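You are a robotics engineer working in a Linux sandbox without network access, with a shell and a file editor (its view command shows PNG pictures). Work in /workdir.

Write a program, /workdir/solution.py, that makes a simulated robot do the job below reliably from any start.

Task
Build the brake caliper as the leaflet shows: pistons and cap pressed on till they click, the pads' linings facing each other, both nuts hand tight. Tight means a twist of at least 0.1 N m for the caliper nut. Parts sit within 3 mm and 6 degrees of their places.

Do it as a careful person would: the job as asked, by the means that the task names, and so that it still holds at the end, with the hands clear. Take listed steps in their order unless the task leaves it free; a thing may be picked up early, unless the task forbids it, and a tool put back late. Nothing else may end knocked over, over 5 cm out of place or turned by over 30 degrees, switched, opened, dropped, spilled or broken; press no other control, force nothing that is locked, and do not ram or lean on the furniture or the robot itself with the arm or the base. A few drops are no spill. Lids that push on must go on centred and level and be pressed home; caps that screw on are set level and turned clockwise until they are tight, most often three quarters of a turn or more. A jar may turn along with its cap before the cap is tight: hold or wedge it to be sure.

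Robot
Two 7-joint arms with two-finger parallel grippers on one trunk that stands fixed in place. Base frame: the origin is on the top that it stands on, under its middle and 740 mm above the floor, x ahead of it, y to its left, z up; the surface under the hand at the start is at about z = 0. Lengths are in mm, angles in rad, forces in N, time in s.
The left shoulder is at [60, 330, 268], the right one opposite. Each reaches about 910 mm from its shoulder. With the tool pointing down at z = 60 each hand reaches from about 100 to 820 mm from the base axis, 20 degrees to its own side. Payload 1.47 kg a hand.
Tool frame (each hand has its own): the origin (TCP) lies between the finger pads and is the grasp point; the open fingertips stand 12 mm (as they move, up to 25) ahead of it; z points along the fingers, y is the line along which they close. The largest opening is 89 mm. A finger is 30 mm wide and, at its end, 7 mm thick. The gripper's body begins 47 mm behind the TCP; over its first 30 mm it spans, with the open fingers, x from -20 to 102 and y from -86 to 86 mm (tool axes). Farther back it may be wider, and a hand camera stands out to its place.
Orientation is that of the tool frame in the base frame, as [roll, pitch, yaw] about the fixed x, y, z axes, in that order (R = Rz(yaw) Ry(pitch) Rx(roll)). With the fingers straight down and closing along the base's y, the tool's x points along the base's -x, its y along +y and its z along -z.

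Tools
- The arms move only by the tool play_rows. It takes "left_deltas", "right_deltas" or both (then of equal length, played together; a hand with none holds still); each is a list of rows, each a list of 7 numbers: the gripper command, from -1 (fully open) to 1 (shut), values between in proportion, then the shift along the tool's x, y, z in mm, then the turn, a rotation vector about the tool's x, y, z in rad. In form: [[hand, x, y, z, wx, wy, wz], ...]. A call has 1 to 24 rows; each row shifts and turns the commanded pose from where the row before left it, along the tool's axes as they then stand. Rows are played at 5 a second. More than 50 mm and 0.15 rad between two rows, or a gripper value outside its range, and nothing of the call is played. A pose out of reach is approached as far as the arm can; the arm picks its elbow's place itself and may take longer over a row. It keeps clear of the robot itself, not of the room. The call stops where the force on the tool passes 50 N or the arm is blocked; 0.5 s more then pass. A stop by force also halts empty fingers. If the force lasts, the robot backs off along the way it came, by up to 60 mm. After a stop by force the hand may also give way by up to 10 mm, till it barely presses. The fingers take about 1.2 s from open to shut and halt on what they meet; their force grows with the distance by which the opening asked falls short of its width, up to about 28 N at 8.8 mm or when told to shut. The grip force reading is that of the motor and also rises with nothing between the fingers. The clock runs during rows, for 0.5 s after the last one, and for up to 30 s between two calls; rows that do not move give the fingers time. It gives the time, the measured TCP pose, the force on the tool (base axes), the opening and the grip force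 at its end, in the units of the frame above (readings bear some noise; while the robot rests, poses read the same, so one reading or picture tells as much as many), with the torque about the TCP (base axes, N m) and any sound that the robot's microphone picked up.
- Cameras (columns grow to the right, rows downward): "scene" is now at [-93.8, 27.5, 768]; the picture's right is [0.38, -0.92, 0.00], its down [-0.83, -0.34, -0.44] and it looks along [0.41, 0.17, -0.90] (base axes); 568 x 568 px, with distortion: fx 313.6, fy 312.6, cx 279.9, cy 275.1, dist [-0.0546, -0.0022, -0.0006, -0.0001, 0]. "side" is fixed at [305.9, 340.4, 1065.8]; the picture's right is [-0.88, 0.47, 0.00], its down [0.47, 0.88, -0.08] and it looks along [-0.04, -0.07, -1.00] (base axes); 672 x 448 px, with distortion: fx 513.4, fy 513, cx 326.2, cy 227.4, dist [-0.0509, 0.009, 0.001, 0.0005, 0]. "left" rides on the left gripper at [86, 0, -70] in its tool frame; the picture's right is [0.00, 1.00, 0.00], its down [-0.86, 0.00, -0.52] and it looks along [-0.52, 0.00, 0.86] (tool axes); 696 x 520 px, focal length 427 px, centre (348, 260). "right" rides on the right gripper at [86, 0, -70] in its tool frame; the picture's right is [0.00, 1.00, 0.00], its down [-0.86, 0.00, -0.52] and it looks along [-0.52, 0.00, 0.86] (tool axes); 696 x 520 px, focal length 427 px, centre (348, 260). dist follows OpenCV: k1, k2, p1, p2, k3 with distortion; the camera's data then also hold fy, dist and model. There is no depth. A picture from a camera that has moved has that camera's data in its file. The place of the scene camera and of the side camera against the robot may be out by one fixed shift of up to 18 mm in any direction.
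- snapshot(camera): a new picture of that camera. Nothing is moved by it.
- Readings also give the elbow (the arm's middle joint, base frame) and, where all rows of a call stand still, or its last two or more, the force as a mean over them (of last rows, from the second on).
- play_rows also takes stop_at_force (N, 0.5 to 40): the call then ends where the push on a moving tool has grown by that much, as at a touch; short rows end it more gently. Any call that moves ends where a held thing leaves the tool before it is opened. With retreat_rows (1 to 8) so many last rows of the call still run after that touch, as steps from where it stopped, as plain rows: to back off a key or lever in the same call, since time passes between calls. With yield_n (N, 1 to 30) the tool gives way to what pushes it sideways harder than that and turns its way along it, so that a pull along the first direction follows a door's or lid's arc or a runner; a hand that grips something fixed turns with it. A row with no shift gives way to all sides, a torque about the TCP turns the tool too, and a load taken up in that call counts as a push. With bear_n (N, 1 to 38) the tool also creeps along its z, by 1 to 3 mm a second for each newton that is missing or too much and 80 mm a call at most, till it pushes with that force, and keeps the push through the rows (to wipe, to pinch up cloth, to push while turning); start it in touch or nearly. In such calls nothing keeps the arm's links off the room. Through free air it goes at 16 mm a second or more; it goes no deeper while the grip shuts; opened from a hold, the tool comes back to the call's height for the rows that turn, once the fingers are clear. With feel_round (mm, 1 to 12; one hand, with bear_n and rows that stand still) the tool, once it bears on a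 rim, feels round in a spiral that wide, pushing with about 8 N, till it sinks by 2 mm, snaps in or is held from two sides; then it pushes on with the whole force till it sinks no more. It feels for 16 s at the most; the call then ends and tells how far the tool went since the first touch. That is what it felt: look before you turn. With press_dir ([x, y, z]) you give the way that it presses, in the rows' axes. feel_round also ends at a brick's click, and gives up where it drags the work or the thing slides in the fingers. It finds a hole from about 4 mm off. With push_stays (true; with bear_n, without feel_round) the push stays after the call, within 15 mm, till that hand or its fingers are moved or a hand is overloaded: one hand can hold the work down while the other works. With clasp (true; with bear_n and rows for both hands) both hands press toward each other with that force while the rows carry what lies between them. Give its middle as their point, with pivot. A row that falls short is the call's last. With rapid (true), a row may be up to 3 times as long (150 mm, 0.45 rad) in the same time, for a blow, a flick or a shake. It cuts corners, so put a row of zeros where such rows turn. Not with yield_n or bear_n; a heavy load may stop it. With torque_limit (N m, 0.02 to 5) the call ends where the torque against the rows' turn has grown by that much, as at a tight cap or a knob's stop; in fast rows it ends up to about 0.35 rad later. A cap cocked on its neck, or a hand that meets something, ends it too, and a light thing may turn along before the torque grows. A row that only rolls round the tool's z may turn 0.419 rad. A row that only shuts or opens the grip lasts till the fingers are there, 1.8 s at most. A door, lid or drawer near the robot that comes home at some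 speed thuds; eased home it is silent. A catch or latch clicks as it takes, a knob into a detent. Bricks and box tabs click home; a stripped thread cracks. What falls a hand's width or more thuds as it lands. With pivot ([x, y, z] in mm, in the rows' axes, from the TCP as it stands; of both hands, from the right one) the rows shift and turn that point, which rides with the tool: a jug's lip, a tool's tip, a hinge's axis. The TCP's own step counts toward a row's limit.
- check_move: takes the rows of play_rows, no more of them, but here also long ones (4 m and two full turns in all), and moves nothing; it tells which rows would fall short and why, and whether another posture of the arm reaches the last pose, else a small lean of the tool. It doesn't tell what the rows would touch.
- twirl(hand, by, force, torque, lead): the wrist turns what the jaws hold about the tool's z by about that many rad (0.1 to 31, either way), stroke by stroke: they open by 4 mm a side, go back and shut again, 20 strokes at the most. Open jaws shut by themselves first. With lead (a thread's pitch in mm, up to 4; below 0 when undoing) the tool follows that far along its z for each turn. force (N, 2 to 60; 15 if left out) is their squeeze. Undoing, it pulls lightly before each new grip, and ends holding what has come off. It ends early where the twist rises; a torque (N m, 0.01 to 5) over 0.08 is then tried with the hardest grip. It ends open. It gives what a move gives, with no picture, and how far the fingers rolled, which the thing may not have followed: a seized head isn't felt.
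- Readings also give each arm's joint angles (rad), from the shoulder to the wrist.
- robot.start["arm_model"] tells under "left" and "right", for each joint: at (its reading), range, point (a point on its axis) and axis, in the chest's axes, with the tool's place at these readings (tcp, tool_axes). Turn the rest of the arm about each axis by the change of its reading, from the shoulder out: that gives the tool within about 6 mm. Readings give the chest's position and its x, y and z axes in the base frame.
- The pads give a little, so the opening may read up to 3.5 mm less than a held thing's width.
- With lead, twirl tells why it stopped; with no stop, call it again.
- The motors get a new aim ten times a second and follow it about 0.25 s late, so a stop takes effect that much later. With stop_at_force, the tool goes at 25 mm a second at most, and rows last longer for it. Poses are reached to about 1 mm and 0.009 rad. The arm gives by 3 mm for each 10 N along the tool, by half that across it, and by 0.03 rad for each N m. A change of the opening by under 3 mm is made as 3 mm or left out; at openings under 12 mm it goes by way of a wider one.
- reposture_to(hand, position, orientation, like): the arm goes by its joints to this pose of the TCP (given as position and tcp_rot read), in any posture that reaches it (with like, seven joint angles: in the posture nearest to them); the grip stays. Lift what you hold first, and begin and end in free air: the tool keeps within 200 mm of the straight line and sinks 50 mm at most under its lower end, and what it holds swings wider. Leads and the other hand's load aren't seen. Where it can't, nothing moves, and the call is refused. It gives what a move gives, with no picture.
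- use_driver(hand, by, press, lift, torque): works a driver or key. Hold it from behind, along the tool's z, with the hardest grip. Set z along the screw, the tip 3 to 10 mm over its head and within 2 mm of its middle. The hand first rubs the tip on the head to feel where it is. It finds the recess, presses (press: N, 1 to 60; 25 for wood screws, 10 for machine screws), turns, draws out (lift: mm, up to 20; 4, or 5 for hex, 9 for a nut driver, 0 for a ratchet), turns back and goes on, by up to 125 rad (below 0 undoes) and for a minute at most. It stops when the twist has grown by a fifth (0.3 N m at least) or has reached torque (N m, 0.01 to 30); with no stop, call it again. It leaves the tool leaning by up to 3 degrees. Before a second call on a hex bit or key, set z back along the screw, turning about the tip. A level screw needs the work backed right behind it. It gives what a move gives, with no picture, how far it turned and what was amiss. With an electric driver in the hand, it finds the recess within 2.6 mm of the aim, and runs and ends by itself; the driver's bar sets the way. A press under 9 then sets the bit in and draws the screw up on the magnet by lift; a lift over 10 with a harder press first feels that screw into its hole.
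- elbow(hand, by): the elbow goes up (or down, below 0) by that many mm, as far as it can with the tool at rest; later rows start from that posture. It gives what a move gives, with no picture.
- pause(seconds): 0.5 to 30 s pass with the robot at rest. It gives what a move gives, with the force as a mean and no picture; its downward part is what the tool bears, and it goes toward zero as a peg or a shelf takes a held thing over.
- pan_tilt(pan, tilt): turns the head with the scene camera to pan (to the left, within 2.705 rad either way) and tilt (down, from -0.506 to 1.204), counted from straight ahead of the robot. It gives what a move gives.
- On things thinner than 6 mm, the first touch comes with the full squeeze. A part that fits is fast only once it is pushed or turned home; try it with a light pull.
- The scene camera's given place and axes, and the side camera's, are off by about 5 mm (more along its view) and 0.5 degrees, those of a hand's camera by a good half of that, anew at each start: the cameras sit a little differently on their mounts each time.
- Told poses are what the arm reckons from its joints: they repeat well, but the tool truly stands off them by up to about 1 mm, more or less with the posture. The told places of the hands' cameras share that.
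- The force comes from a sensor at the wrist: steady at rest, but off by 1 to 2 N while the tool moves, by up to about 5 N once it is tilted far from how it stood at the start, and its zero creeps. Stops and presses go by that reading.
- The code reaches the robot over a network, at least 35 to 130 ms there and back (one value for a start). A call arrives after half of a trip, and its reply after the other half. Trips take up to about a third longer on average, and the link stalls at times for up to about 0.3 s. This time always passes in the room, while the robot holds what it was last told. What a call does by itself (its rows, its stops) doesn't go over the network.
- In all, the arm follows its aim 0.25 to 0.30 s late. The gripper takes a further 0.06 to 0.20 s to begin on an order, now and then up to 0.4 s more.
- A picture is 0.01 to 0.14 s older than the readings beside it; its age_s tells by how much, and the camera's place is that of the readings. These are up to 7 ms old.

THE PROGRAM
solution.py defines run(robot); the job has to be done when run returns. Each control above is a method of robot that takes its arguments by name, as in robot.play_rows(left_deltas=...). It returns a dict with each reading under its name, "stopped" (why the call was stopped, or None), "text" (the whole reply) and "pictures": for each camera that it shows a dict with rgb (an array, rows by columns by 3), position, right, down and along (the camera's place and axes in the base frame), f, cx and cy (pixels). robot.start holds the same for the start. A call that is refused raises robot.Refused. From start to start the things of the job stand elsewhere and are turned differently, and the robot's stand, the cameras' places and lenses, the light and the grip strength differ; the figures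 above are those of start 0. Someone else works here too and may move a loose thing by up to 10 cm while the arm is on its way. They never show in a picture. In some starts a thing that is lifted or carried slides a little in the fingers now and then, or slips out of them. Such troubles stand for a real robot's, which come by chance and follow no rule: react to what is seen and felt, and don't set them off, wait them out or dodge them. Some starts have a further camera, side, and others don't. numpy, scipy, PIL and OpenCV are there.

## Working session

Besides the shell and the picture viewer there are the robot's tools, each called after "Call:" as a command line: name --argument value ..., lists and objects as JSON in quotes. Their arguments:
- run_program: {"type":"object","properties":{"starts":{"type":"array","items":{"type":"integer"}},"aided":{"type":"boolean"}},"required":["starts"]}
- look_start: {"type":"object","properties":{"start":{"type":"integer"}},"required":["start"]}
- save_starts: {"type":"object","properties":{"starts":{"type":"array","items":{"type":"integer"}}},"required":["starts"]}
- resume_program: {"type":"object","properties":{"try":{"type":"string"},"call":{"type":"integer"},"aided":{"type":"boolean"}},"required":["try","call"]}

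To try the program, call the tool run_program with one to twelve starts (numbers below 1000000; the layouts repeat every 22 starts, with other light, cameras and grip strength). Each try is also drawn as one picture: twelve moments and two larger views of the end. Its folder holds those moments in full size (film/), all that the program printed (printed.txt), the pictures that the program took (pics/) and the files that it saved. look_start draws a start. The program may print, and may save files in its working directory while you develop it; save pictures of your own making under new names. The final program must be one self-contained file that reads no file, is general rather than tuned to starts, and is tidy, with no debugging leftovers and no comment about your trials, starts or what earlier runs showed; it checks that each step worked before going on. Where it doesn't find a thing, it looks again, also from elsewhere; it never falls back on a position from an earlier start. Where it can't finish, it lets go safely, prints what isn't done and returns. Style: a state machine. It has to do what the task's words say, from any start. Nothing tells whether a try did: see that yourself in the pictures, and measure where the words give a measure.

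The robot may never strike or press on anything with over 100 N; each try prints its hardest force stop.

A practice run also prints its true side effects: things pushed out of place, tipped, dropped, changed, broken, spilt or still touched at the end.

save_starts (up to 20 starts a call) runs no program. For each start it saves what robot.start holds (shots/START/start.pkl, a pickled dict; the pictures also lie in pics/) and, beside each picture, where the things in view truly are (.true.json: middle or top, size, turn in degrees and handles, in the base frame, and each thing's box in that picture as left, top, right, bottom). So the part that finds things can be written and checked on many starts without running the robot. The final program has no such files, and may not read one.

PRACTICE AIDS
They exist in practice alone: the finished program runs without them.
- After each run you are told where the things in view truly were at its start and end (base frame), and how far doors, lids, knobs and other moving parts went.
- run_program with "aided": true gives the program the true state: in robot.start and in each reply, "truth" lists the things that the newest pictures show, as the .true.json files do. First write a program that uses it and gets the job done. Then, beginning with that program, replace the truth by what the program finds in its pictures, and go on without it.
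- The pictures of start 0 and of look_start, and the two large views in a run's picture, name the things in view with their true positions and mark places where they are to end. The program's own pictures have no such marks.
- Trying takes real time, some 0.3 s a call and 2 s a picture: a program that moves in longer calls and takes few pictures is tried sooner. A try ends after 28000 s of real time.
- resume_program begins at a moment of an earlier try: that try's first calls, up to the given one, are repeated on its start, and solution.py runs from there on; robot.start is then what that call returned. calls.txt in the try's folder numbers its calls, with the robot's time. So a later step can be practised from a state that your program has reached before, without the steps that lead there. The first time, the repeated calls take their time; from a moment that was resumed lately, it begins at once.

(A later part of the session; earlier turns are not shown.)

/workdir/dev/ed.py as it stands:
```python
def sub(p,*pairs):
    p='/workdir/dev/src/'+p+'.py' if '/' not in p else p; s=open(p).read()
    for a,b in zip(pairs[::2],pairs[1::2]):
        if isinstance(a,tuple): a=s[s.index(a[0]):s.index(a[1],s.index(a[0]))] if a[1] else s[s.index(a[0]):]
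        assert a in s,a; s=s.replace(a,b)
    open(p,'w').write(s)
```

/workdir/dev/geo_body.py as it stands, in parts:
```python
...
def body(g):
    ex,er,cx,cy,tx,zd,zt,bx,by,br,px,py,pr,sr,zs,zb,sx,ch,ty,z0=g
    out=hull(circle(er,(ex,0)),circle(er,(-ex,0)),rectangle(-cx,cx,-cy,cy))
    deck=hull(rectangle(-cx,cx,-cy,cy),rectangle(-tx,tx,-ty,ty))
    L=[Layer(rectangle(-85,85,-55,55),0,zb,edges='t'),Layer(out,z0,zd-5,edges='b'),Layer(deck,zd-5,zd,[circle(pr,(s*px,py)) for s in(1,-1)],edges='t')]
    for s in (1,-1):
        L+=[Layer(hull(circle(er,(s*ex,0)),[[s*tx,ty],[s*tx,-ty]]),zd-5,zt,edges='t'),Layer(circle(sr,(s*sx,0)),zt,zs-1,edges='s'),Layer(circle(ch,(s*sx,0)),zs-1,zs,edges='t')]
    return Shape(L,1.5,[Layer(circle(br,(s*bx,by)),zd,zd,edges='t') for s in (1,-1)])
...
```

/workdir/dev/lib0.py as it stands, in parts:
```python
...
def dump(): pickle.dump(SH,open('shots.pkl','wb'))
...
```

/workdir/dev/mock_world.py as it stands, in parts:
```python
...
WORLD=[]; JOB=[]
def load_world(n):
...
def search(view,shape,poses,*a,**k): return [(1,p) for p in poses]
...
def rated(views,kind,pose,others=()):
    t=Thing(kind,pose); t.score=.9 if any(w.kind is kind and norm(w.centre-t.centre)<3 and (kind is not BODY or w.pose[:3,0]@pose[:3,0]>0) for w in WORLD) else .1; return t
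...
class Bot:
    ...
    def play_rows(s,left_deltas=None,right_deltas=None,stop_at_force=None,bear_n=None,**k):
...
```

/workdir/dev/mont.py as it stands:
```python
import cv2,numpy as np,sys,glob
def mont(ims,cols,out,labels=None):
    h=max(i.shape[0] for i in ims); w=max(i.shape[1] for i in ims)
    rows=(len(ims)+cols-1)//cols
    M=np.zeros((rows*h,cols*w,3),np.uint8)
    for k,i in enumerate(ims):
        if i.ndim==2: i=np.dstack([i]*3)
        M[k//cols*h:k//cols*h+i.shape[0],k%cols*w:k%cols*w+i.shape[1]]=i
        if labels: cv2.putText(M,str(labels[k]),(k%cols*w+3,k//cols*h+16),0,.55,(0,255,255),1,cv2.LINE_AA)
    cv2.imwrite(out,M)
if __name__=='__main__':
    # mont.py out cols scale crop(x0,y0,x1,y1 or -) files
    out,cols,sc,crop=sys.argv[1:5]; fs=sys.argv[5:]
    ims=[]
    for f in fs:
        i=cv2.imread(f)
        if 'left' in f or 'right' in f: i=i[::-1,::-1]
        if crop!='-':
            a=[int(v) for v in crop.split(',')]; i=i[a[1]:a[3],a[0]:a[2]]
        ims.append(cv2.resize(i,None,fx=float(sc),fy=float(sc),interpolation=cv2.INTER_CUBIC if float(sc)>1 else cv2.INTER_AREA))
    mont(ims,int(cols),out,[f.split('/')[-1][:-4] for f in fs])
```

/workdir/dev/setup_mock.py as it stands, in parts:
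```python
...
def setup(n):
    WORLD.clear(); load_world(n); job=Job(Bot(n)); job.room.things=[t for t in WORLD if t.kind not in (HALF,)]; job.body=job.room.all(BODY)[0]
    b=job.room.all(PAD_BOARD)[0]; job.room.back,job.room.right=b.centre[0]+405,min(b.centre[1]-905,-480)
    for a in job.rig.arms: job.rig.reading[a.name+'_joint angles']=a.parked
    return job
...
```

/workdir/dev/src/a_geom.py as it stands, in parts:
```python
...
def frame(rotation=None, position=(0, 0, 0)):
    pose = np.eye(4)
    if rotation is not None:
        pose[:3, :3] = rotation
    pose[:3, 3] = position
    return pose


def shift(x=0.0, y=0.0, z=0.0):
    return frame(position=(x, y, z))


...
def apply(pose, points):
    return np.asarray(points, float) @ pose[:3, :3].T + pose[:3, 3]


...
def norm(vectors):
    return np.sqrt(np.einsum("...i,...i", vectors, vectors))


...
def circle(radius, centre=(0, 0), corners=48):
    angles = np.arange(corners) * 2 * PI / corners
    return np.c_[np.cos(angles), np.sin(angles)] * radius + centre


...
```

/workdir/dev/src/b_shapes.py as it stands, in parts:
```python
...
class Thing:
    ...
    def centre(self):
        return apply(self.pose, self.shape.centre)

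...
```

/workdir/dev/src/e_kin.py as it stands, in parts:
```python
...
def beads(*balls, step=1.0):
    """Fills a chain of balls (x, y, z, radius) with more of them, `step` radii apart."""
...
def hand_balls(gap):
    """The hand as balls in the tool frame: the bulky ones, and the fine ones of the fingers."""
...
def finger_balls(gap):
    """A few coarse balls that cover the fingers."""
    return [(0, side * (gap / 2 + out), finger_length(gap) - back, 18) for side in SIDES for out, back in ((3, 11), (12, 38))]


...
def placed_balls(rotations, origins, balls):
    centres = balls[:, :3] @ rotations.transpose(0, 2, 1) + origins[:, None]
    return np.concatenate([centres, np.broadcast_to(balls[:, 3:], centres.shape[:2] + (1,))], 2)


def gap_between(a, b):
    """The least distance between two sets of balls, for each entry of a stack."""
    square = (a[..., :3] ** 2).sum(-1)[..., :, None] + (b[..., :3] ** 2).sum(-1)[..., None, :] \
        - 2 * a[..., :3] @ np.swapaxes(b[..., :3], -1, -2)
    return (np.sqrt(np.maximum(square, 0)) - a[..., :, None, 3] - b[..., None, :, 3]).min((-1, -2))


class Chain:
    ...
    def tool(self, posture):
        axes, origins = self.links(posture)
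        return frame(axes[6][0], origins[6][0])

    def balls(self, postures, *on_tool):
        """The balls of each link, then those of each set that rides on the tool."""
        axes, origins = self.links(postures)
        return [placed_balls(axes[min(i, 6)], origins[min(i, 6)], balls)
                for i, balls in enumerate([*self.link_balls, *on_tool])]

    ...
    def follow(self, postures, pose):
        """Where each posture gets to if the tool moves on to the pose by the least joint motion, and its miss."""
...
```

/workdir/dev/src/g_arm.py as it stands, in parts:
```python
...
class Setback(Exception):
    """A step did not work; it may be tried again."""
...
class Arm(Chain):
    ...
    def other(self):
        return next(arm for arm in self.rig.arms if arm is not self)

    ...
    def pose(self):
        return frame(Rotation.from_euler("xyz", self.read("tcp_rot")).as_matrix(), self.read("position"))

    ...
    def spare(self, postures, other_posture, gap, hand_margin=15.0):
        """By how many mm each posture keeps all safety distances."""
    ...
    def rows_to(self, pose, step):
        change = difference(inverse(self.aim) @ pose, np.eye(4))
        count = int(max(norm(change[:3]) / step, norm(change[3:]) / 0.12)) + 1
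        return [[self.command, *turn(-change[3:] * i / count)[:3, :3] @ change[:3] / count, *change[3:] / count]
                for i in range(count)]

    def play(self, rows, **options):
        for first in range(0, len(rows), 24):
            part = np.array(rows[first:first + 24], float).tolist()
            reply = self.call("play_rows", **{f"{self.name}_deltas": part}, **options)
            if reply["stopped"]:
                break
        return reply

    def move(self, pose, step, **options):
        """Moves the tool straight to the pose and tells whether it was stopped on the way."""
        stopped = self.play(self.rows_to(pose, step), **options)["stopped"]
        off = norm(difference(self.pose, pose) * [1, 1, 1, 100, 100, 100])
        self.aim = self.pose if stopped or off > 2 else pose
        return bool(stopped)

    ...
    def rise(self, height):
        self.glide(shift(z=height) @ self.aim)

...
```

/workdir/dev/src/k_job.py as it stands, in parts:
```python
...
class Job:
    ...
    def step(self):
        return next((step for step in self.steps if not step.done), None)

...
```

```bash
cd /workdir; grep -n " 413\.\| 414\." runs/023_start242/calls.txt; cat dev/src/e_kin.py; cat dev/setup_mock.py
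```

```text
210:210 413.6 s pause
211:211 413.7 s snapshot
212:212 414.7 s play_rows


# --------------------------------------------------------------------------- the arms' kinematics

WIDEST = 88.9
GIVE = 0.15  # mm that the tool gives sideways for each newton
UPPER_ARM, FOREARM, WRIST = np.array([52.5, 0, 293]), np.array([-77.5, 0, 342.5]), np.array([-76, 0, 247])
DOWN = turn(PI * Y)


def beads(*balls, step=1.0):
    """Fills a chain of balls (x, y, z, radius) with more of them, `step` radii apart."""
    balls = np.array(balls, float)
    chain = [balls[:1]]
    for a, b in zip(balls, balls[1:]):
        chain.append(np.linspace(a, b, int(np.ceil(norm(b[:3] - a[:3]) / (step * min(a[3], b[3])))) + 1)[1:])
    return np.vstack(chain)


LINK_BALLS = [
    beads((0, 0, -250, 50), (0, 0, -30, 48), (0, -15, 0, 48)),
    beads((0, 62, 0, 48), (0, 72, 90, 38), (0, 0, 175, 48), step=1.4),
    beads((-52.5, 0, -100, 46), (-48, 5, -45, 46), (0, 18, 0, 47), step=1.6),
    beads((0, -75, 0, 42), (-65, -70, 45, 40), (-77.5, 0, 100, 46), (-77.5, 0, 190, 44), step=1.2),
    beads((0, 0, -160, 42), (0, -60, -85, 27), (0, -62, 0, 34), step=1.8),
    beads((0, 0, 0, 36), (-76, 0, 8, 42), (-76, 0, 85, 42)),
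]
HEAD_BALLS = np.vstack([beads((0, 0, 10, 46), (0, 0, 70, 46)), beads((45, 0, 105, 32), (-50, 10, 130, 45)),
                        beads((-15, 0, 140, 32), (-140, 0, 700, 32), step=1.5), [(-130, 0, 800, 150)]])


def finger_length(gap):
    """How far the fingertips stand ahead of the TCP: they swing forward as they close."""
    return np.sqrt(55.0 ** 2 - (gap / 2 - 9.0) ** 2) - 29.7


def hand_balls(gap):
    """The hand as balls in the tool frame: the bulky ones, and the fine ones of the fingers."""
    half, tip = gap / 2, finger_length(gap)
    bulky = [(92, 0, -83, 23), (55, 0, -112, 14), (-42, 0, -103, 26)]
    fine = []
    for side in (1, -1):
        bulky += [(0, 24 * side, -79, 34), (0, 18 * side, -125, 39), (0, side * (44 + 0.75 * half), -45 - 0.55 * half, 14)]
        fine += [(x, side * (half + 3.4), tip - z, 3.4) for x in np.linspace(-12.6, 12.6, 7) for z in (3.4, 9, 16, 25, 36)]
        fine += [(x, side * (half + 10), tip - z, 5) for x in (-3.5, 3.5) for z in (14, 22, 31)]
        fine += [(0, side * (half + 12), tip - 43, 11), (0, side * (half + 26), tip - 59, 11)]
    return np.array(bulky, float), np.array(fine, float)


def finger_balls(gap):
    """A few coarse balls that cover the fingers."""
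    return [(0, side * (gap / 2 + out), finger_length(gap) - back, 18) for side in SIDES for out, back in ((3, 11), (12, 38))]


def about(axis, angles):
    """A stack of turns about y (1) or z (2)."""
    i, j = (axis + 1) % 3, (axis + 2) % 3
    turns = np.zeros((len(angles), 3, 3))
    turns[:, axis, axis] = 1
    turns[:, i, i] = turns[:, j, j] = np.cos(angles)
    turns[:, j, i] = np.sin(angles)
    turns[:, i, j] = -turns[:, j, i]
    return turns


def placed_balls(rotations, origins, balls):
    centres = balls[:, :3] @ rotations.transpose(0, 2, 1) + origins[:, None]
    return np.concatenate([centres, np.broadcast_to(balls[:, 3:], centres.shape[:2] + (1,))], 2)


def gap_between(a, b):
    """The least distance between two sets of balls, for each entry of a stack."""
    square = (a[..., :3] ** 2).sum(-1)[..., :, None] + (b[..., :3] ** 2).sum(-1)[..., None, :] \
        - 2 * a[..., :3] @ np.swapaxes(b[..., :3], -1, -2)
    return (np.sqrt(np.maximum(square, 0)) - a[..., :, None, 3] - b[..., None, :, 3]).min((-1, -2))


class Chain:
    """One arm's joints and links. Postures are stacks of seven joint readings."""

    def __init__(self, model, chest):
        self.mirror = np.sign(model["axis"][0][2])
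        self.signs = np.array([self.mirror, 1] * 3 + [self.mirror])
        self.shoulder = np.add(model["point"][0], chest)
        self.low, self.high = np.array(model["range"]).T
        self.link_balls = [balls * [1, self.mirror, 1, 1] for balls in LINK_BALLS]

    def links(self, postures):
        """Axes and origin of each link; the last is the tool."""
        angles = np.atleast_2d(postures) * self.signs + [0, 0, 0, 0, 0, 0, PI]
        axes = list(itertools.accumulate((about(2 - i % 2, angles[:, i]) for i in range(7)), np.matmul))
        shoulder = np.tile(self.shoulder, (len(angles), 1))
        elbow = shoulder + axes[2] @ UPPER_ARM
        wrist = elbow + axes[3] @ FOREARM
        return axes, [shoulder, shoulder, elbow, elbow, wrist, wrist, wrist + axes[5] @ WRIST]

    def tool(self, posture):
        axes, origins = self.links(posture)
        return frame(axes[6][0], origins[6][0])

    def balls(self, postures, *on_tool):
        """The balls of each link, then those of each set that rides on the tool."""
        axes, origins = self.links(postures)
        return [placed_balls(axes[min(i, 6)], origins[min(i, 6)], balls)
                for i, balls in enumerate([*self.link_balls, *on_tool])]

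    def headroom(self, postures):
        return np.minimum(postures - self.low, self.high - postures)

    def postures_for(self, pose):
        """Postures all along the arm's self-motion that put the tool at the pose without winding round behind."""
        q7 = np.linspace(self.low[6], self.high[6], 700)
        hand = pose[:3, :3] @ about(2, -q7 - PI)
        back = np.einsum("nji,nj->ni", hand, self.shoulder - pose[:3, 3] + hand @ WRIST)
        a, b = norm(UPPER_ARM), norm(FOREARM)
        found = []
        with np.errstate(invalid="ignore"):
            q4 = angle_between(UPPER_ARM, FOREARM) + np.arccos((norm(back) ** 2 - a * a - b * b) / (2 * a * b))
            folded = -FOREARM - about(1, -q4) @ UPPER_ARM
            roll = np.arcsin(-back[:, 1] / folded[:, 0])
            for q5 in (roll, PI - roll):
                q6 = np.arctan2(folded[:, 0] * np.cos(q5), folded[:, 2]) - np.arctan2(back[:, 0], back[:, 2])
                upper = hand @ about(1, -q6) @ about(2, -q5) @ about(1, -q4)
                q1, q3 = np.arctan2(upper[:, 1, 2], upper[:, 0, 2]), np.arctan2(upper[:, 2, 1], -upper[:, 2, 0])
                q2 = np.arccos(upper[:, 2, 2])
                found += [np.c_[q1, q2, q3, q4, q5, q6, q7], np.c_[q1 + PI, -q2, q3 + PI, q4, q5, q6, q7]]
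            found = ((np.vstack(found) + PI) % (2 * PI) - PI) * self.signs
            found = found[(self.headroom(found) > 0.05).all(1) & (np.abs(found[:, 0] + found[:, 2]) < PI)]
        return found[np.unique(np.round(found[:, [0, 2, 4]] / 0.35), axis=0, return_index=True)[1]]

    def follow(self, postures, pose):
        """Where each posture gets to if the tool moves on to the pose by the least joint motion, and its miss."""
        postures = np.array(postures, ndmin=2)
        for _ in range(40):
            axes, origins = self.links(postures)
            miss = np.c_[(pose[:3, 3] - origins[6]) / 300, rotvec(pose[:3, :3] @ axes[6].transpose(0, 2, 1))]
            if np.median(norm(miss)) < 1e-4:
                break
            joints = np.stack([axes[i][:, :, 2 - i % 2] * self.signs[i] for i in range(7)], 1)
            levers = origins[6][:, None] - np.stack([origins[i] for i in (0, 0, 0, 2, 4, 4, 6)], 1)
            jacobian = np.concatenate([np.cross(joints, levers) / 300, joints], 2)
            miss *= np.minimum(1, 0.15 / np.maximum(norm(miss), 1e-9))[:, None]
            gram = jacobian.transpose(0, 2, 1) @ jacobian + 1e-3 * np.eye(6)
            postures += (jacobian @ np.linalg.solve(gram, miss[..., None]))[..., 0]
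        return postures, norm(miss) * 300
import sys; sys.path.insert(0,'/workdir/dev')
import common
exec(open('/workdir/dev/mock_world.py').read(),common.__dict__)
from common import *
def setup(n):
    WORLD.clear(); load_world(n); job=Job(Bot(n)); job.room.things=[t for t in WORLD if t.kind not in (HALF,)]; job.body=job.room.all(BODY)[0]
    b=job.room.all(PAD_BOARD)[0]; job.room.back,job.room.right=b.centre[0]+405,min(b.centre[1]-905,-480)
    for a in job.rig.arms: job.rig.reading[a.name+'_joint angles']=a.parked
    return job
def why(arm,pose,gap):
    q=arm.postures_for(pose)
    if len(q)==0: return 'no ik'
    p=arm.parts(q,arm.other.parked,gap,-100); i=p.min(1).argmax(); return f"{p[i].min():.0f}@{p[i].argmin()}"+'f'*int(q[i,5]<0)
```

```bash
cd /workdir; cat > solution.py <<'EOF'
import numpy as np
from scipy.spatial.transform import Rotation
def run(robot):
    r = robot.pause(seconds=0.5)
    print(r['left_position'], r['left_tcp_rot'], r['left_joint angles'])
    R = Rotation.from_euler('xyz', r['left_tcp_rot']).as_matrix()
    rows = [[0.5, *(np.array([0,0,-8.3]) @ R), 0,0,0]]*3
    c = robot.check_move(left_deltas=rows*2)
    print({k: v for k, v in c.items() if k not in ('pictures','truth')})
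    r = robot.play_rows(left_deltas=rows)
    print(r['text'][:900])
EOF
```

```text
(no output)
```

Call:
resume_program --try "023_start242" --call 211 --aided true

```text
start 242: the program ran to its end; ended at 416 s after 3 calls; force stops 2, the hardest at 53 N; side effects: none; picture: runs/025_start242/film.png
truly, at the start (base frame, mm): caliper body middle [264.0, 190.0, 60.0], turned 180.0 degrees; pad pin middle [172.0, 382.0, 32.0], turned -95.0 degrees; brake pad middle [276.0, 474.0, 23.0], turned -95.0 degrees; pad pin middle [169.0, 342.0, 32.0], turned -95.0 degrees; brake pad middle [267.0, 364.0, 23.0], turned 85.0 degrees; outer caliper half middle [206.0, 65.0, 30.0], turned 12.0 degrees; brake piston middle [182.0, 502.0, 20.0], turned -95.0 degrees; caliper nut middle [168.0, -97.0, 15.0], turned 120.0 degrees; brake piston middle [177.0, 439.0, 20.0], turned -95.0 degrees; caliper nut middle [139.0, -24.0, 8.0], turned 58.0 degrees; bleed nipple cap middle [222.0, -85.0, 16.0], turned 9.0 degrees; orange t-shirt middle [467.0, -48.0, 44.0], its own corners (two of the hem, then the upper outer ends) [[373.0, -56.0, 4.0], [477.0, -29.0, 2.0], [386.0, -177.0, 12.0], [398.0, 12.0, 1.0]], the middle of its top edge [577.0, -80.0, 5.0], 12% lying open; caliper parts board middle [242.0, -28.0, 9.0], turned -107.0 degrees; brake caliper leaflet middle [503.0, 331.0, 133.0], turned -95.0 degrees
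truly, at the end (base frame, mm): caliper body middle [264.0, 190.0, 60.0], turned -180.0 degrees; pad pin middle [238.0, 170.0, 61.0], turned 109.0 degrees; brake pad middle [276.0, 474.0, 23.0], turned -94.0 degrees; pad pin middle [169.0, 342.0, 32.0], turned -94.0 degrees; brake pad middle [267.0, 364.0, 23.0], turned 86.0 degrees; outer caliper half middle [206.0, 65.0, 30.0], turned 12.0 degrees; brake piston middle [246.0, 196.0, 49.0], turned 162.0 degrees; caliper nut middle [168.0, -97.0, 15.0], turned 120.0 degrees; brake piston middle [283.0, 197.0, 49.0], turned -127.0 degrees; caliper nut middle [139.0, -24.0, 8.0], turned 58.0 degrees; bleed nipple cap middle [222.0, -85.0, 16.0], turned 9.0 degrees; brake pad board middle [226.0, 423.0, 12.0], turned -94.0 degrees; brake caliper leaflet middle [503.0, 331.0, 133.0], turned -95.0 degrees; caliper parts board middle [242.0, -28.0, 9.0], turned -107.0 degrees; orange t-shirt middle [467.0, -48.0, 44.0], its own corners (two of the hem, then the upper outer ends) [[373.0, -56.0, 4.0], [477.0, -29.0, 2.0], [386.0, -177.0, 12.0], [398.0, 12.0, 1.0]], the middle of its top edge [577.0, -80.0, 5.0], 12% lying open
[165.1, 341.9, 117.8] [3.124, 0.369, 0.038] [0.901, -1.578, -1.028, 2.971, -0.747, 1.904, 0.859]
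{'stopped': None, 'text': "left hand would fall short: row 2, 3, 4, 5, 6 (row 2: the arm would meet the robot's body; short by 8.0 mm and 0.0 rad; no clear posture reaches the last pose from here)", 'left hand would fall short': "row 2, 3, 4, 5, 6 (row 2: the arm would meet the robot's body; short by 8.0 mm and 0.0 rad; no clear posture reaches the last pose from here)"}
time_s: 415.8
left_position: [165.4, 342.3, 110.1]
left_tcp_rot: [3.124, 0.369, 0.038]
left_force: [0.1, 0.6, 0.4]
left_moment: [-0.1, -0.01, 0.02]
left_finger_gap: 22.4
left_grip_force: 0.0
left_joint angles: [0.888, -1.571, -1.061, 2.983, -0.78, 1.888, 0.848]
left_elbow: [-88.9, 585.8, 294.0]
left hand out of reach, approached as far as the arm can: row 2 (row 2: the arm would meet the robot's body; short by 8.0 mm and 0.0 rad)
right_position: [358.5, -314.9, 359.8]
right_tcp_rot: [-3.14, 0.0, 0.049]
right_force: [0.2, 0.1, -0.4]
right_moment: [-0.01, 0.04, -0.01]
right_finger_gap: 88.8
right_grip_force: 0.0
right_joint angles: [0.047, -0.599, 0.002, 2.201, 0.002, 1.539, 0.0]
right_elbow: [-62.2, -336.0, 540.0]
left joints allow a turn about the tool's z of: [0.873, -1.047]
chest position: [-0.1, -0.0, 268.1]
chest axes: [[1.0, 0.0, 0.0], [0.0, 1.0, 0.0], [0.0, 0.0, 1.0]]
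head pan, til
```

```bash
cd /workdir/dev; cat > /tmp/t.py <<'EOF'
from setup_mock import *
job=setup(0); arm=job.rig.arms[0]
q=np.array([[0.888, -1.571, -1.061, 2.983, -0.78, 1.888, 0.848]])
qs=[q[0]]+[arm.follow(q,shift(z=-d)@arm.tool(q[0]))[0][0] for d in (8,42)]
np.set_printoptions(precision=2,suppress=True,linewidth=200)
print(arm.low,arm.high)
for p in qs:
    *links,bulky,fingers=arm.balls(np.atleast_2d(p),hand_balls(22)[0],np.array(finger_balls(22)))
    allb=links+[bulky,fingers]
    print(p, arm.spare(p,arm.other.parked,22,-100))
    print(np.array([[gap_between(allb[i],allb[j])[0] if j>i+1 else 0 for j in range(2,8)] for i in range(5)]).round())
EOF
python3 /tmp/t.py 2>&1 | tail -30 || true; PYTHONPATH=/workdir/dev python3 /tmp/t.py | tail -22
```

```text
Traceback (most recent call last):
  File "/tmp/t.py", line 1, in <module>
    from setup_mock import *
ModuleNotFoundError: No module named 'setup_mock'Traceback (most recent call last):
  File "/tmp/t.py", line 1, in <module>
    from setup_mock import *
  File "/workdir/dev/setup_mock.py", line 2, in <module>
    import common
  File "/workdir/dev/common.py", line 3, in <module>
    for _f in sorted(glob.glob(D+'/src/*.py')): exec(compile(open(_f).read(),_f,'exec'))
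                                                ~~~~^^^^^^^^^^^^^^^^^^^^^^^^^^^^^^^^^^^^
  File "/workdir/dev/src/a_geom.py", line 4, in <module>
    import cv2
ModuleNotFoundError: No module named 'cv2'
```

```bash
cd /workdir/dev; cp /tmp/t.py t.py; python3 t.py | tail -22
```

```text
[-3.05 -2.02 -3.05 -0.05 -3.05 -1.66 -3.05] [3.05 2.06 3.05 3.16 3.05 3.11 3.05]
[ 0.89 -1.57 -1.06  2.98 -0.78  1.89  0.85] [4.15]
[[100.  96. 101.  62.  29.  34.]
 [  0.  54.  76. 129.  93. 152.]
 [  0.   0.  84. 209. 195. 232.]
 [  0.   0.   0.  72. 138. 215.]
 [  0.   0.   0.   0.  73. 194.]]
[ 0.88 -1.57 -1.1   3.   -0.82  1.87  0.84] [6.65]
[[100.  93.  99.  63.  32.  35.]
 [  0.  53.  74. 129.  95. 157.]
 [  0.   0.  82. 207. 198. 238.]
 [  0.   0.   0.  72. 139. 217.]
 [  0.   0.   0.   0.  73. 194.]]
[ 0.83 -1.54 -1.26  3.04 -0.98  1.81  0.82] [3.39]
[[100.  82.  89.  70.  31.  34.]
 [  0.  48.  68. 133. 108. 181.]
 [  0.   0.  77. 203. 211. 262.]
 [  0.   0.   0.  72. 145. 225.]
 [  0.   0.   0.   0.  73. 194.]]
```

```bash
cd /workdir; cat > solution.py <<'EOF'
import numpy as np, re, pickle
from scipy.spatial.transform import Rotation as Ro
def run(robot):
    s = robot.start; out=[]
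    for hand in ('right',):
        R0 = Ro.from_euler('xyz', s[hand+'_tcp_rot']); p0 = np.array(s[hand+'_position'])
        for az in (0, -45):
          u = np.array([np.cos(np.radians(az)), np.sin(np.radians(az)), 0])
          for z in (30, 67, 110, 160):
            line=[]
            for g, yaw, lean in [(0.5,0,0),(0.5,0,20),(0.5,0,45),(0.5,90,0),(0.5,90,20),(-1,90,0),(0.5,180,30)]:
                # yaw 0: camera away from the base; lean: fingers point toward the base
                R = Ro.from_euler('z', az, degrees=True) * Ro.from_euler('y', lean, degrees=True) * Ro.from_euler('z', -yaw, degrees=True) * Ro.from_euler('x', np.pi)
                p = np.array([60,330,z]) + u*170
                rows = [[g, *R0.inv().apply(p-p0), *(R0.inv()*R).as_rotvec()]] + [[g, *R.inv().apply(-4*u), 0,0,0]]*23
                t = robot.check_move(**{hand+'_deltas': rows})['text']
                m = re.search(r'\(row (\d+): ([^;]*);', t)
                line.append(f"{170-4*(int(m[1])-1)}{m[2][-4:]}" if m else 'ok')
            print(hand, az, z, *line)
EOF
```

```text
(no output)
```

Call:
run_program --starts '[242]' --aided true

```text
start 242: the program ran to its end; ended at 3 s after 56 calls; force stops 0; side effects: none; picture: runs/026_start242/film.png
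truly, at the start (base frame, mm): caliper body middle [264.0, 190.0, 60.0], turned 180.0 degrees; pad pin middle [172.0, 382.0, 32.0], turned -95.0 degrees; brake pad middle [276.0, 474.0, 23.0], turned -95.0 degrees; pad pin middle [169.0, 342.0, 32.0], turned -95.0 degrees; brake pad middle [267.0, 364.0, 23.0], turned 85.0 degrees; outer caliper half middle [206.0, 65.0, 30.0], turned 12.0 degrees; brake piston middle [182.0, 502.0, 20.0], turned -95.0 degrees; caliper nut middle [168.0, -97.0, 15.0], turned 120.0 degrees; brake piston middle [177.0, 439.0, 20.0], turned -95.0 degrees; caliper nut middle [139.0, -24.0, 8.0], turned 58.0 degrees; bleed nipple cap middle [222.0, -85.0, 16.0], turned 9.0 degrees; orange t-shirt middle [467.0, -48.0, 44.0], its own corners (two of the hem, then the upper outer ends) [[373.0, -56.0, 4.0], [477.0, -29.0, 2.0], [386.0, -177.0, 12.0], [398.0, 12.0, 1.0]], the middle of its top edge [577.0, -80.0, 5.0], 12% lying open; caliper parts board middle [242.0, -28.0, 9.0], turned -107.0 degrees; brake caliper leaflet middle [503.0, 331.0, 133.0], turned -95.0 degrees
truly, at the end (base frame, mm): caliper body middle [264.0, 190.0, 60.0], turned 180.0 degrees; pad pin middle [172.0, 382.0, 32.0], turned -95.0 degrees; brake pad middle [276.0, 474.0, 23.0], turned -95.0 degrees; pad pin middle [169.0, 342.0, 32.0], turned -95.0 degrees; brake pad middle [267.0, 364.0, 23.0], turned 85.0 degrees; outer caliper half middle [206.0, 65.0, 30.0], turned 12.0 degrees; brake piston middle [182.0, 502.0, 20.0], turned -95.0 degrees; caliper nut middle [168.0, -97.0, 15.0], turned 120.0 degrees; brake piston middle [177.0, 439.0, 20.0], turned -95.0 degrees; caliper nut middle [139.0, -24.0, 8.0], turned 58.0 degrees; bleed nipple cap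 middle [222.0, -85.0, 16.0], turned 9.0 degrees; orange t-shirt middle [467.0, -48.0, 44.0], its own corners (two of the hem, then the upper outer ends) [[373.0, -56.0, 4.0], [477.0, -29.0, 2.0], [386.0, -177.0, 12.0], [398.0, 12.0, 1.0]], the middle of its top edge [577.0, -80.0, 5.0], 12% lying open; caliper parts board middle [242.0, -28.0, 9.0], turned -107.0 degrees; brake caliper leaflet middle [503.0, 331.0, 133.0], turned -95.0 degrees
right 0 30 170der) 170der) 170der) 170 arm 170der) 170 arm 118body
right 0 67 170der) 170der) 170der) 170 arm 170der) 170 arm 106 arm
right 0 110 170der) 170der) 170der) 170 arm 170der) 170 arm 170 arm
right 0 160 170der) 170der) 170der) 170 arm 170 arm 170 arm 170 arm
right -45 30 170der) 170der) 170der) 158body 130body 158body 114body
right -45 67 170der) 170der) 170der) 162 arm 130body 162 arm 114 arm
right -45 110 170der) 170der) 170der) 166 arm 122body 166 arm 130 arm
right -45 160 170der) 170der) 170der) 170 arm 142 arm 170 arm 150 arm
```

```bash
cd /workdir; cat > solution.py <<'EOF'
import numpy as np, re, pickle
from scipy.spatial.transform import Rotation as Ro
def run(robot):
    s = robot.pause(seconds=0.5); hand='left'; out=[]
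    R0 = Ro.from_euler('xyz', s[hand+'_tcp_rot']); p0 = np.array(s[hand+'_position'])
    for az in (0, 40):
          u = np.array([np.cos(np.radians(az)), np.sin(np.radians(az)), 0])
          for z in (30, 67, 110, 140):
            line=[]
            for g, yaw, lean in [(0.5,0,0),(0.5,0,20),(0.9,0,20),(0.5,0,45),(0.5,45,20),(0.5,90,20),(-1,90,20),(0.5,180,30)]:
                R = Ro.from_euler('z', az, degrees=True) * Ro.from_euler('y', lean, degrees=True) * Ro.from_euler('z', -yaw, degrees=True) * Ro.from_euler('x', np.pi)
                pa = np.array([60,330,110]) + u*220
                p = np.array([60,330,z]) + u*165
                rows = [[g, *R0.inv().apply(pa-p0), 0,0,0], [g,0,0,0,*(R0.inv()*R).as_rotvec()], [g, *R.inv().apply(p-pa),0,0,0]] + [[g, *R.inv().apply(-4*u), 0,0,0]]*21
                t = robot.check_move(**{hand+'_deltas': rows})['text']
                m = re.search(r'\(row (\d+): ([^;]*); short by ([\d.]+)', t)
                line.append(f"{165-4*(int(m[1])-3)+float(m[3]):.0f}{m[2][-4:]}" if m else 'ok')
                out.append((az,z,g,yaw,lean,line[-1]))
            print(az, z, *line)
    pickle.dump(out,open('out.pkl','wb'))
EOF
```

```text
(no output)
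```

Call:
resume_program --try "023_start242" --call 211 --aided true

```text
start 242: the program ran to its end; ended at 418 s after 65 calls; force stops 0; side effects: none; picture: runs/027_start242/film.png
truly, at the start (base frame, mm): caliper body middle [264.0, 190.0, 60.0], turned 180.0 degrees; pad pin middle [172.0, 382.0, 32.0], turned -95.0 degrees; brake pad middle [276.0, 474.0, 23.0], turned -95.0 degrees; pad pin middle [169.0, 342.0, 32.0], turned -95.0 degrees; brake pad middle [267.0, 364.0, 23.0], turned 85.0 degrees; outer caliper half middle [206.0, 65.0, 30.0], turned 12.0 degrees; brake piston middle [182.0, 502.0, 20.0], turned -95.0 degrees; caliper nut middle [168.0, -97.0, 15.0], turned 120.0 degrees; brake piston middle [177.0, 439.0, 20.0], turned -95.0 degrees; caliper nut middle [139.0, -24.0, 8.0], turned 58.0 degrees; bleed nipple cap middle [222.0, -85.0, 16.0], turned 9.0 degrees; orange t-shirt middle [467.0, -48.0, 44.0], its own corners (two of the hem, then the upper outer ends) [[373.0, -56.0, 4.0], [477.0, -29.0, 2.0], [386.0, -177.0, 12.0], [398.0, 12.0, 1.0]], the middle of its top edge [577.0, -80.0, 5.0], 12% lying open; caliper parts board middle [242.0, -28.0, 9.0], turned -107.0 degrees; brake caliper leaflet middle [503.0, 331.0, 133.0], turned -95.0 degrees
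truly, at the end (base frame, mm): caliper body middle [264.0, 190.0, 60.0], turned -180.0 degrees; pad pin middle [238.0, 170.0, 61.0], turned 109.0 degrees; brake pad middle [276.0, 474.0, 23.0], turned -94.0 degrees; pad pin middle [169.0, 342.0, 32.0], turned -94.0 degrees; brake pad middle [267.0, 364.0, 23.0], turned 86.0 degrees; outer caliper half middle [206.0, 65.0, 30.0], turned 12.0 degrees; brake piston middle [246.0, 196.0, 49.0], turned 162.0 degrees; caliper nut middle [168.0, -97.0, 15.0], turned 120.0 degrees; brake piston middle [283.0, 197.0, 49.0], turned -127.0 degrees; caliper nut middle [139.0, -24.0, 8.0], turned 58.0 degrees; bleed nipple cap middle [222.0, -85.0, 16.0], turned 9.0 degrees; brake pad board middle [226.0, 423.0, 12.0], turned -94.0 degrees; brake caliper leaflet middle [503.0, 331.0, 133.0], turned -95.0 degrees; caliper parts board middle [242.0, -28.0, 9.0], turned -107.0 degrees; orange t-shirt middle [467.0, -48.0, 44.0], its own corners (two of the hem, then the upper outer ends) [[373.0, -56.0, 4.0], [477.0, -29.0, 2.0], [386.0, -177.0, 12.0], [398.0, 12.0, 1.0]], the middle of its top edge [577.0, -80.0, 5.0], 12% lying open
0 30 178der) 99body 99body 101body 109body 129body 129body 125body
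0 67 161der) 107body 107body 111body 116body 118body 118body 120body
0 110 130der) 105body 105body 100body 106body 115body 115body 117body
0 140 133body 96body 96body 100body 105body 109body 109body 124body
40 30 177der) 98body 98body 98body 106body 125body 125body 124body
40 67 161der) 104body 104body 108body 112body 118body 118body 117body
40 110 130der) 102body 102body 100body 105body 114body 114body 119body
40 140 133body 96body 96body 100body 105body 109body 109body 125body
```

```bash
cd /workdir/dev; cat > t.py <<'EOF'
from common import *
import pickle
from scipy.spatial.transform import Rotation as Ro
out=pickle.load(open('/workdir/runs/027_start242/out.pkl','rb'))
S=[]
for az,z,g,yaw,lean,t in out:
    if not t.endswith('body') or g!=0.5 or az: continue
    r=float(t[:-4]); R=(Ro.from_euler('y', lean, degrees=True) * Ro.from_euler('z', -yaw, degrees=True) * Ro.from_euler('x', np.pi)).as_matrix()
    S.append((z,yaw,lean,r,frame(R,[r,0,z])))
B=np.vstack([hand_balls(22)[0],finger_balls(22)])
np.set_printoptions(precision=0,suppress=True,linewidth=200)
print([(s[0],s[1],s[2]) for s in S])
for h in (40,60,80,100,120,140):
    base=beads((0,0,0,10),(0,0,h,10))[None]
    for name,b in (('bulky',hand_balls(22)[0]),('fing',np.array(finger_balls(22)))):
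        d=np.array([gap_between(placed_balls(T[None,:3,:3],T[None,:3,3],b),base)[0]+10 for *_,T in S]); print(h,name,d)
EOF
python3 t.py
```

```text
[(30, 0, 20), (30, 0, 45), (30, 45, 20), (30, 90, 20), (30, 180, 30), (67, 0, 20), (67, 0, 45), (67, 45, 20), (67, 90, 20), (67, 180, 30), (110, 0, 20), (110, 0, 45), (110, 45, 20), (110, 90, 20), (110, 180, 30), (140, 0, 0), (140, 0, 20), (140, 0, 45), (140, 45, 20), (140, 90, 20), (140, 180, 30)]
40 bulky [109. 131.  97.  98. 115. 136. 154. 123. 113. 143. 163. 166. 148. 145. 176. 190. 180. 185. 173. 169. 200.]
40 fing [ 77.  74.  77.  93. 101.  86.  85.  86.  84.  97.  98.  91.  92.  97. 107. 141. 108. 110. 110. 111. 129.]
60 bulky [ 99. 127.  90.  90. 101. 125. 146. 111.  99. 126. 149. 155. 133. 129. 162. 175. 165. 172. 156. 151. 187.]
60 fing [ 77.  74.  77.  93. 101.  85.  84.  84.  82.  96.  90.  81.  83.  87.  99. 131.  96.  97.  97.  98. 118.]
80 bulky [ 87. 125.  85.  85.  87. 115. 140. 102.  87. 110. 136. 146. 118. 113. 145. 160. 150. 161. 140. 134. 175.]
80 fing [ 77.  74.  77.  93. 101.  85.  84.  84.  82.  96.  84.  75.  76.  81.  94. 123.  85.  86.  86.  86. 109.]
100 bulky [ 77. 122.  85.  83.  76. 103. 136.  95.  78.  95. 124. 137. 105.  99. 127. 143. 136. 150. 125. 117. 157.]
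100 fing [ 77.  74.  77.  93. 101.  85.  84.  84.  82.  96.  83.  73.  74.  79.  93. 118.  78.  78.  78.  78. 103.]
120 bulky [ 71. 119.  85.  83.  68.  92. 135.  92.  73.  81. 115. 130.  95.  86. 111. 127. 123. 141. 111. 102. 139.]
120 fing [ 77.  74.  77.  93. 101.  85.  84.  84.  82.  96.  83.  73.  74.  79.  93. 116.  74.  74.  74.  74. 100.]
140 bulky [ 69. 118.  85.  83.  64.  84. 131.  91.  72.  70. 103. 126.  87.  77.  95. 111. 112. 133.  99.  88. 123.]
140 fing [ 77.  74.  77.  93. 101.  85.  84.  84.  82.  96.  83.  73.  74.  79.  93. 116.  74.  73.  73.  73. 100.]
```

```bash
cd /workdir/dev; cat mock_world.py | head -60; cat > t.py <<'EOF'
from setup_mock import *
for n in range(22):
    WORLD.clear(); load_world(n)
    print(n, *[f"{t.kind.name[:4]} r{norm(MOUNTS[:2]-t.centre[:2]).min():.0f} z{t.centre[2]:.0f} t{np.degrees(np.arccos(t.pose[2,2])):.0f};" for t in WORLD if t.kind in GRIPS and norm(MOUNTS[:2]-t.centre[:2]).min()<125], end=' | ')
EOF
python3 t.py
```

```text
import json,glob,pickle,os
WORLD=[]; JOB=[]
def load_world(n):
    T={}
    for f in glob.glob(f'/workdir/shots/{n}/pics/*.true.json'):
        for t in json.load(open(f))['things']: T[(t['name'],tuple(t['centre']))]=t
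    for f in glob.glob(f'/workdir/runs/*_start{n+110}/truth.pkl'):
        for t in pickle.load(open(f,'rb'))[0]:
            if not any(k[0]==t['name'] and norm(np.subtract(k[1],t['centre']))<8 for k in T): T[(t['name'],tuple(t['centre']))]=t
    K={'caliper body':BODY,'brake pad board':PAD_BOARD,'caliper parts board':PARTS_BOARD,'outer caliper half':HALF,'brake piston':PISTON,'bleed nipple cap':CAP,'caliper nut':NUT,'brake caliper leaflet':LEAFLET}
    for t in T.values():
        k=K.get(t['name']); yaw,tilt=np.radians([t.get('yaw',0),t.get('tilt',0)])
        if t['name']=='brake pad': k=UPPER_PAD if tilt>1 else LOWER_PAD; yaw+=tilt; tilt=0
        if 'shirt' in t['name']: WORLD.append(Thing(Kind('cloth',Shape([Layer(circle(105),0,30),Layer(circle(80),0,110)],20),None,0,[]),shift(t['centre'][0]+25,t['centre'][1])))
        if not k: continue
        R=turn(Z*yaw)@turn(Y*tilt) if k is not LEAFLET else turn(Z*yaw)@turn(Y*PI/2)@turn(Z*PI/2)
        P=shift(*t['centre'])@R@shift(*-k.shape.centre); P=shift(*t['centre'][:2],max(0,t['foot_top_z'][0]))@resting(k.shape,P) if k is not HALF else P
        WORLD.append(Thing(k,P,.9))
    if not any(t.kind is PAD_BOARD for t in WORLD): WORLD.append(Thing(PAD_BOARD,[t for t in WORLD if t.kind is LOWER_PAD][0].pose@shift(55,-45,-18),.9))
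    b=[t for t in WORLD if t.kind is PARTS_BOARD][0]
    for t in WORLD:
        if t.kind is NUT and .6<t.pose[2,2]<.9:
            l=apply(inverse(b.pose),t.centre)[:2]; i=np.argmax(abs(l)-[95,90]); c=t.centre
            t.pose=shift(*c)@turn(Z*heading(b.pose[:3,i]*np.sign(l[i])))@turn(Y*np.arccos(t.pose[2,2]))@turn(Z*n)@shift(z=-6)
    b=[t for t in WORLD if t.kind is PAD_BOARD][0]
    WORLD.extend(Thing(PIN,b.pose@shift(*s,9),.9) for s in SOCKETS)
def recognised(view,kind,ways,room,things,area=TABLE,places=3):
    return [Thing(kind,t.pose.copy(),.9) for t in WORLD if t.kind.name==kind.name and t is not BOT.held and (t.centre[:2]>area[0]).all() and (t.centre[:2]<area[1]).all() and not any(o.kind is kind and norm(o.centre-t.centre)<10 for o in things)]
def leaflet_near(v,p): return p
def cloth_in(v): return [t for t in WORLD if t.kind.name=='cloth']
def fit(views,shape,pose,*a,**k): return pose
def search(view,shape,poses,*a,**k): return [(1,p) for p in poses]
def likeness(*a,**k): return .9,1.
def grasp_seen(v,s,g): return g
def camera_mount(p): return NOMINAL_MOUNT
def rated(views,kind,pose,others=()):
    t=Thing(kind,pose); t.score=.9 if any(w.kind is kind and norm(w.centre-t.centre)<3 and (kind is not BODY or w.pose[:3,0]@pose[:3,0]>0) for w in WORLD) else .1; return t
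def pinned_down(views,kind,poses,others=()): return max([rated(views,kind,p) for _,p in poses[::-1]],key=lambda t:t.score)
class Bot:
    class Refused(Exception): pass
    def __init__(s,n):
        s.start=pickle.load(open(f'/workdir/shots/{n}/start.pkl','rb')); s.r={k:v for k,v in s.start.items() if k not in('pictures','arm_model')}; s.held=None
        for p in s.start['pictures'].values(): p['rgb']=p['rgb'][:16,:16].copy()
        s.ch={h:Chain(s.start['arm_model'][h],s.start['chest position']) for h in('left','right')}; s.calls=0; s.fault=os.environ.get('FAULT','')
    def T(s,h): return s.ch[h].tool(np.array(s.r[h+'_joint angles']))
    def set(s,h,q):
        s.r[h+'_joint angles']=list(np.round(q,5).tolist()); T=s.T(h); s.r[h+'_position']=T[:3,3].round(2).tolist(); s.r[h+'_tcp_rot']=Rotation.from_matrix(T[:3,:3]).as_euler('xyz').tolist()
        if s.held and s.hand==h: s.held.pose=T@s.grasp
    def reply(s,stopped=None,**k): s.r['time_s']+=1; s.calls+=1; assert s.calls<4000; return dict(s.r,stopped=stopped,**k)
    def snapshot(s,camera): return s.start
    def pan_tilt(s,**k): return s.reply()
    pause=pan_tilt
    def reposture_to(s,hand,position,orientation,like):
        s.set(hand,like)
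        if s.fault:
            r=fault(s,hand)
            if r: return s.reply(r)
        return s.reply()
    def twirl(s,hand,**k):
        T=s.T(hand); nut=min((t for t in WORLD if t.kind is NUT),key=lambda t:norm(t.centre-T[:3,3])); dz=min(2.4,nut.pose[2,3]-106)
0 pin r124 z32 t0; pin r110 z32 t0; | 1 pin r123 z32 t0; | 2 pin r117 z32 t0; | 3 pist r117 z20 t0; cap r107 z16 t0; | 4 | 5 pin r117 z32 t0; | 6 pin r117 z32 t0; | 7 pist r123 z20 t0; nut r97 z15 t0; | 8 pist r117 z20 t0; | 9 | 10 pin r117 z32 t0; | 11 pin r117 z32 t0; | 12 nut r105 z9 t102; | 13 | 14 | 15 pin r116 z32 t0; | 16 pin r117 z32 t0; | 17 | 18 pist r117 z20 t0; nut r111 z15 t0; | 19 | 20 pist r117 z20 t0; | 21 pin r117 z32 t0; | 
```

```bash
cd /workdir/dev; cat > t.py <<'EOF'
from ed import sub
sub('e_kin', "beads((0, 0, -250, 50), (0, 0, -30, 48), (0, -15, 0, 48)),", "beads((0, 0, -225, 61), (0, 0, -185, 60), (0, 0, -160, 49), (0, 0, -30, 48), (0, -15, 0, 48)),")
sub('g_arm', """        self.aim = self.pose if stopped or off > 2 else pose
""", """        self.aim = self.pose if stopped or off > 2 else pose
        if off > 7 and not stopped:
            self.refused.append(self.posture)
            raise Setback(f"the {self.name} arm falls short")
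""",
"            self.move(shift(z=min(170 - self.pose[2, 3], 50)) @ self.aim, 8)\n",
"            self.play(self.rows_to(shift(z=min(170 - self.pose[2, 3], 50)) @ self.aim, 8))\n            self.aim = self.pose\n")
sub('k_job', "FEELING_OFFSETS = np.vstack([np.zeros((2, 2)), circle(1.5, corners=6), circle(3, corners=8)])\n", "",
"""        if arm.move(tool, 3, stop_at_force=5) and arm.pose[2, 3] > tool[2, 3] + 1.5:
            raise Setback(f"the fingers met something by the {part.kind.name}")
""", """        touched = arm.move(tool, 3, stop_at_force=5)
        if arm.pose[2, 3] > tool[2, 3] + (1.5 if touched else 3):
            raise Setback(f"the fingers do not get down to the {part.kind.name}")
""",
"""                step.part, step.lift, part.pose = part, step.let_go, self.body.pose @ step.seat
""", """                if part.kind is PISTON and left < -1:
                    arm.rise(-left)
                step.part, step.lift, part.pose = part, step.let_go, self.body.pose @ step.seat
""",
"""        step.done, self.setbacks = True, 0
""", """        step.done, self.setbacks = True, 0
        for arm in self.rig.arms:
            arm.refused.clear()
""",
"""        if found.score < SURE - 0.02 * self.setbacks:
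""", """        weakest = min(rated([view], kind, found.pose, others).score for view in views)
        if min(found.score, weakest + 0.1) < SURE - 0.015 * self.setbacks:
""")
EOF
python3 t.py; sed -n 60,140p mock_world.py; cat mock.py; cd ..; time python3 dev/mock.py 0 7 12 18
```

```text
        T=s.T(hand); nut=min((t for t in WORLD if t.kind is NUT),key=lambda t:norm(t.centre-T[:3,3])); dz=min(2.4,nut.pose[2,3]-106)
        nut.pose=shift(z=-dz)@nut.pose; s.set(hand,s.ch[hand].follow(s.r[hand+'_joint angles'],shift(z=-dz)@T)[0][0]); s.r[hand+'_finger_gap']=21
        return s.reply(TWIRL_STOP if dz<2.4 else None,**{'fingers rolled':dz*5})
    def play_rows(s,left_deltas=None,right_deltas=None,stop_at_force=None,bear_n=None,**k):
        h,rows=('left',left_deltas) if left_deltas else ('right',right_deltas); assert 1<=len(rows)<=24; job=JOB[0]
        for row in rows:
            assert norm(np.array(row[1:4]))<=50 and norm(np.array(row[4:]))<=.15 and abs(row[0])<=1
            T=s.T(h); gap=(1-row[0])/2*WIDEST; tip=apply(T,20*Z)
            near=min((t for t in WORLD if t.kind in GRIPS),key=lambda t:norm(apply(t.pose,GRIPS[t.kind].point)-tip)); g=GRIPS[near.kind]; close=norm(apply(near.pose,g.point)-tip)<19
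            if not s.held and close and gap<g.width<s.r[h+'_finger_gap']: s.held,s.hand,s.grasp=near,h,inverse(T)@near.pose
            if s.held and s.hand==h:
                if gap>GRIPS[s.held.kind].width:
                    p=s.held; s.held=None
                    if p.kind is PISTON and p.pose[2,3]>38: p.pose=shift(z=39.5-p.pose[2,3])@p.pose
                    low=apply(p.pose,p.shape.corners)[:,2].min(); floor=9*(low>5)
                    if low<10: p.pose=shift(z=floor-low-.3*(p.pose[2,2]<.5))@p.pose
                    if .6<p.pose[2,2]<.999 and p.kind is NUT: p.pose=shift(*p.centre[:2],floor)
                else: gap=GRIPS[s.held.kind].width
            s.r[h+'_finger_gap']=gap; s.r[h+'_grip_force']=20*bool(s.held)
            if bear_n:
                if bear_n>25 and near.pose[2,3]>job.step.seat[2,3]+.1: near.pose=shift(z=job.step.seat[2,3]-near.pose[2,3])@near.pose; return s.reply(heard='snap')
                continue
            N=T@shift(*row[1:4])@turn(row[4:]); q,miss=s.ch[h].follow(s.r[h+'_joint angles'],N)
            if miss[0]>2 or s.ch[h].headroom(q).min()<0: print('FELL SHORT',s.r['time_s'])
            s.set(h,q[0])
            if stop_at_force and job.step:
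                st=job.step
                if s.held and s.held.kind is not PISTON and -3<s.held.pose[2,3]-st.seat[2,3]-st.let_go<0 and norm((s.held.centre-job.body.centre)[:2])<70: return s.reply('the force on the tool changed by as much as was asked')
                if gap<1 and close and N[2,3]-finger_length(0)<apply(near.pose,near.shape.corners)[:,2].max(): return s.reply('the force on the tool changed by as much as was asked')
        return s.reply()
TWIRL_STOP='the twist at the wrist rose to the torque asked for'
SEEN=set()
def fault(s,hand):
    if s.held and s.hand==hand and (s.held.kind not in SEEN or s.fault=='always'): SEEN.add(s.held.kind); return 'blocked'

def simulate(n):
    global BOT
    load_world(n); BOT=Bot(n); JOB.append(Job(BOT)); JOB[0].run()
"""Kinematic mock with perfect perception: checks logic and planning. usage: mock.py layouts..."""
import sys,os,json,glob,pickle,time,traceback
os.environ['OMP_NUM_THREADS']=os.environ['OPENBLAS_NUM_THREADS']='1'
from multiprocessing import Pool
def one(n,fault=None):
    d=f'/tmp/mock{n}'; os.makedirs(d,exist_ok=True); os.chdir(d)
    G={'__name__':'__main__'}; exec(''.join(open(f).read() for f in sorted(glob.glob('/workdir/dev/src/*.py'))),G)
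    exec(compile(open('/workdir/dev/mock_world.py').read(),'mock_world','exec'),G)
    exec(open('/workdir/dev/dbg.py').read().replace('Arm.look = _arm_look',''),G)
    out=[]; G['print']=lambda *a,**k: print(*a,**k) if 'file' in k else out.append(' '.join(map(str,a)))
    t=time.time()
    try: G['simulate'](n)
    except Exception: out.append(traceback.format_exc()[-700:])
    L=[l.split() for l in open('log.txt')]; s=''
    for l in L:
        if 'pick' in l and '==' in l: s+=' '+('L' if 'left' in l else 'R')+str(round(float(l[l.index('lean')+1])))+'f'*(float(l[l.index('q6')+1])<0)+'~'*any('LAYOVER' in w for w in l)
        if 'insert' in l and '==' in l: s+='F'*(float(l[-1])<0)
    return f"{n} {time.time()-t:.0f}s calls {len(open('trace.txt').readlines())}{s} | "+' | '.join(f'{k} x{len(list(g))}' for k,g in __import__('itertools').groupby(out))
if __name__=='__main__':
    with Pool(2,maxtasksperchild=1) as p:
        for r in p.imap_unordered(one,[int(a) for a in sys.argv[1:]]): print(r,flush=True)
0 104s calls 452 L0 L20 L20 L20 L0 L10 L11 L0 R20~ L0~ L0 L0 | The caliper is built. x1
7 154s calls 665 L20 R0 R10 R10 R0 R0 R0 L0 | Setback: no way to take the nut x8 | Not done: nut, cap x1
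12 115s calls 661 R0 R0 R10 R10 R0 L0 R8 L10 | Setback: no way to take the nut x8 | Not done: nut, cap x1
18 162s calls 508 L10f R0 R10 R10 R0 R0 L9 R30 R45~ R30~ R0~ R30~ R0~ R30~ R0~ | Not done: nut, cap x1
real	5m18.190s
user	8m55.191s
sys	0m0.705s
```

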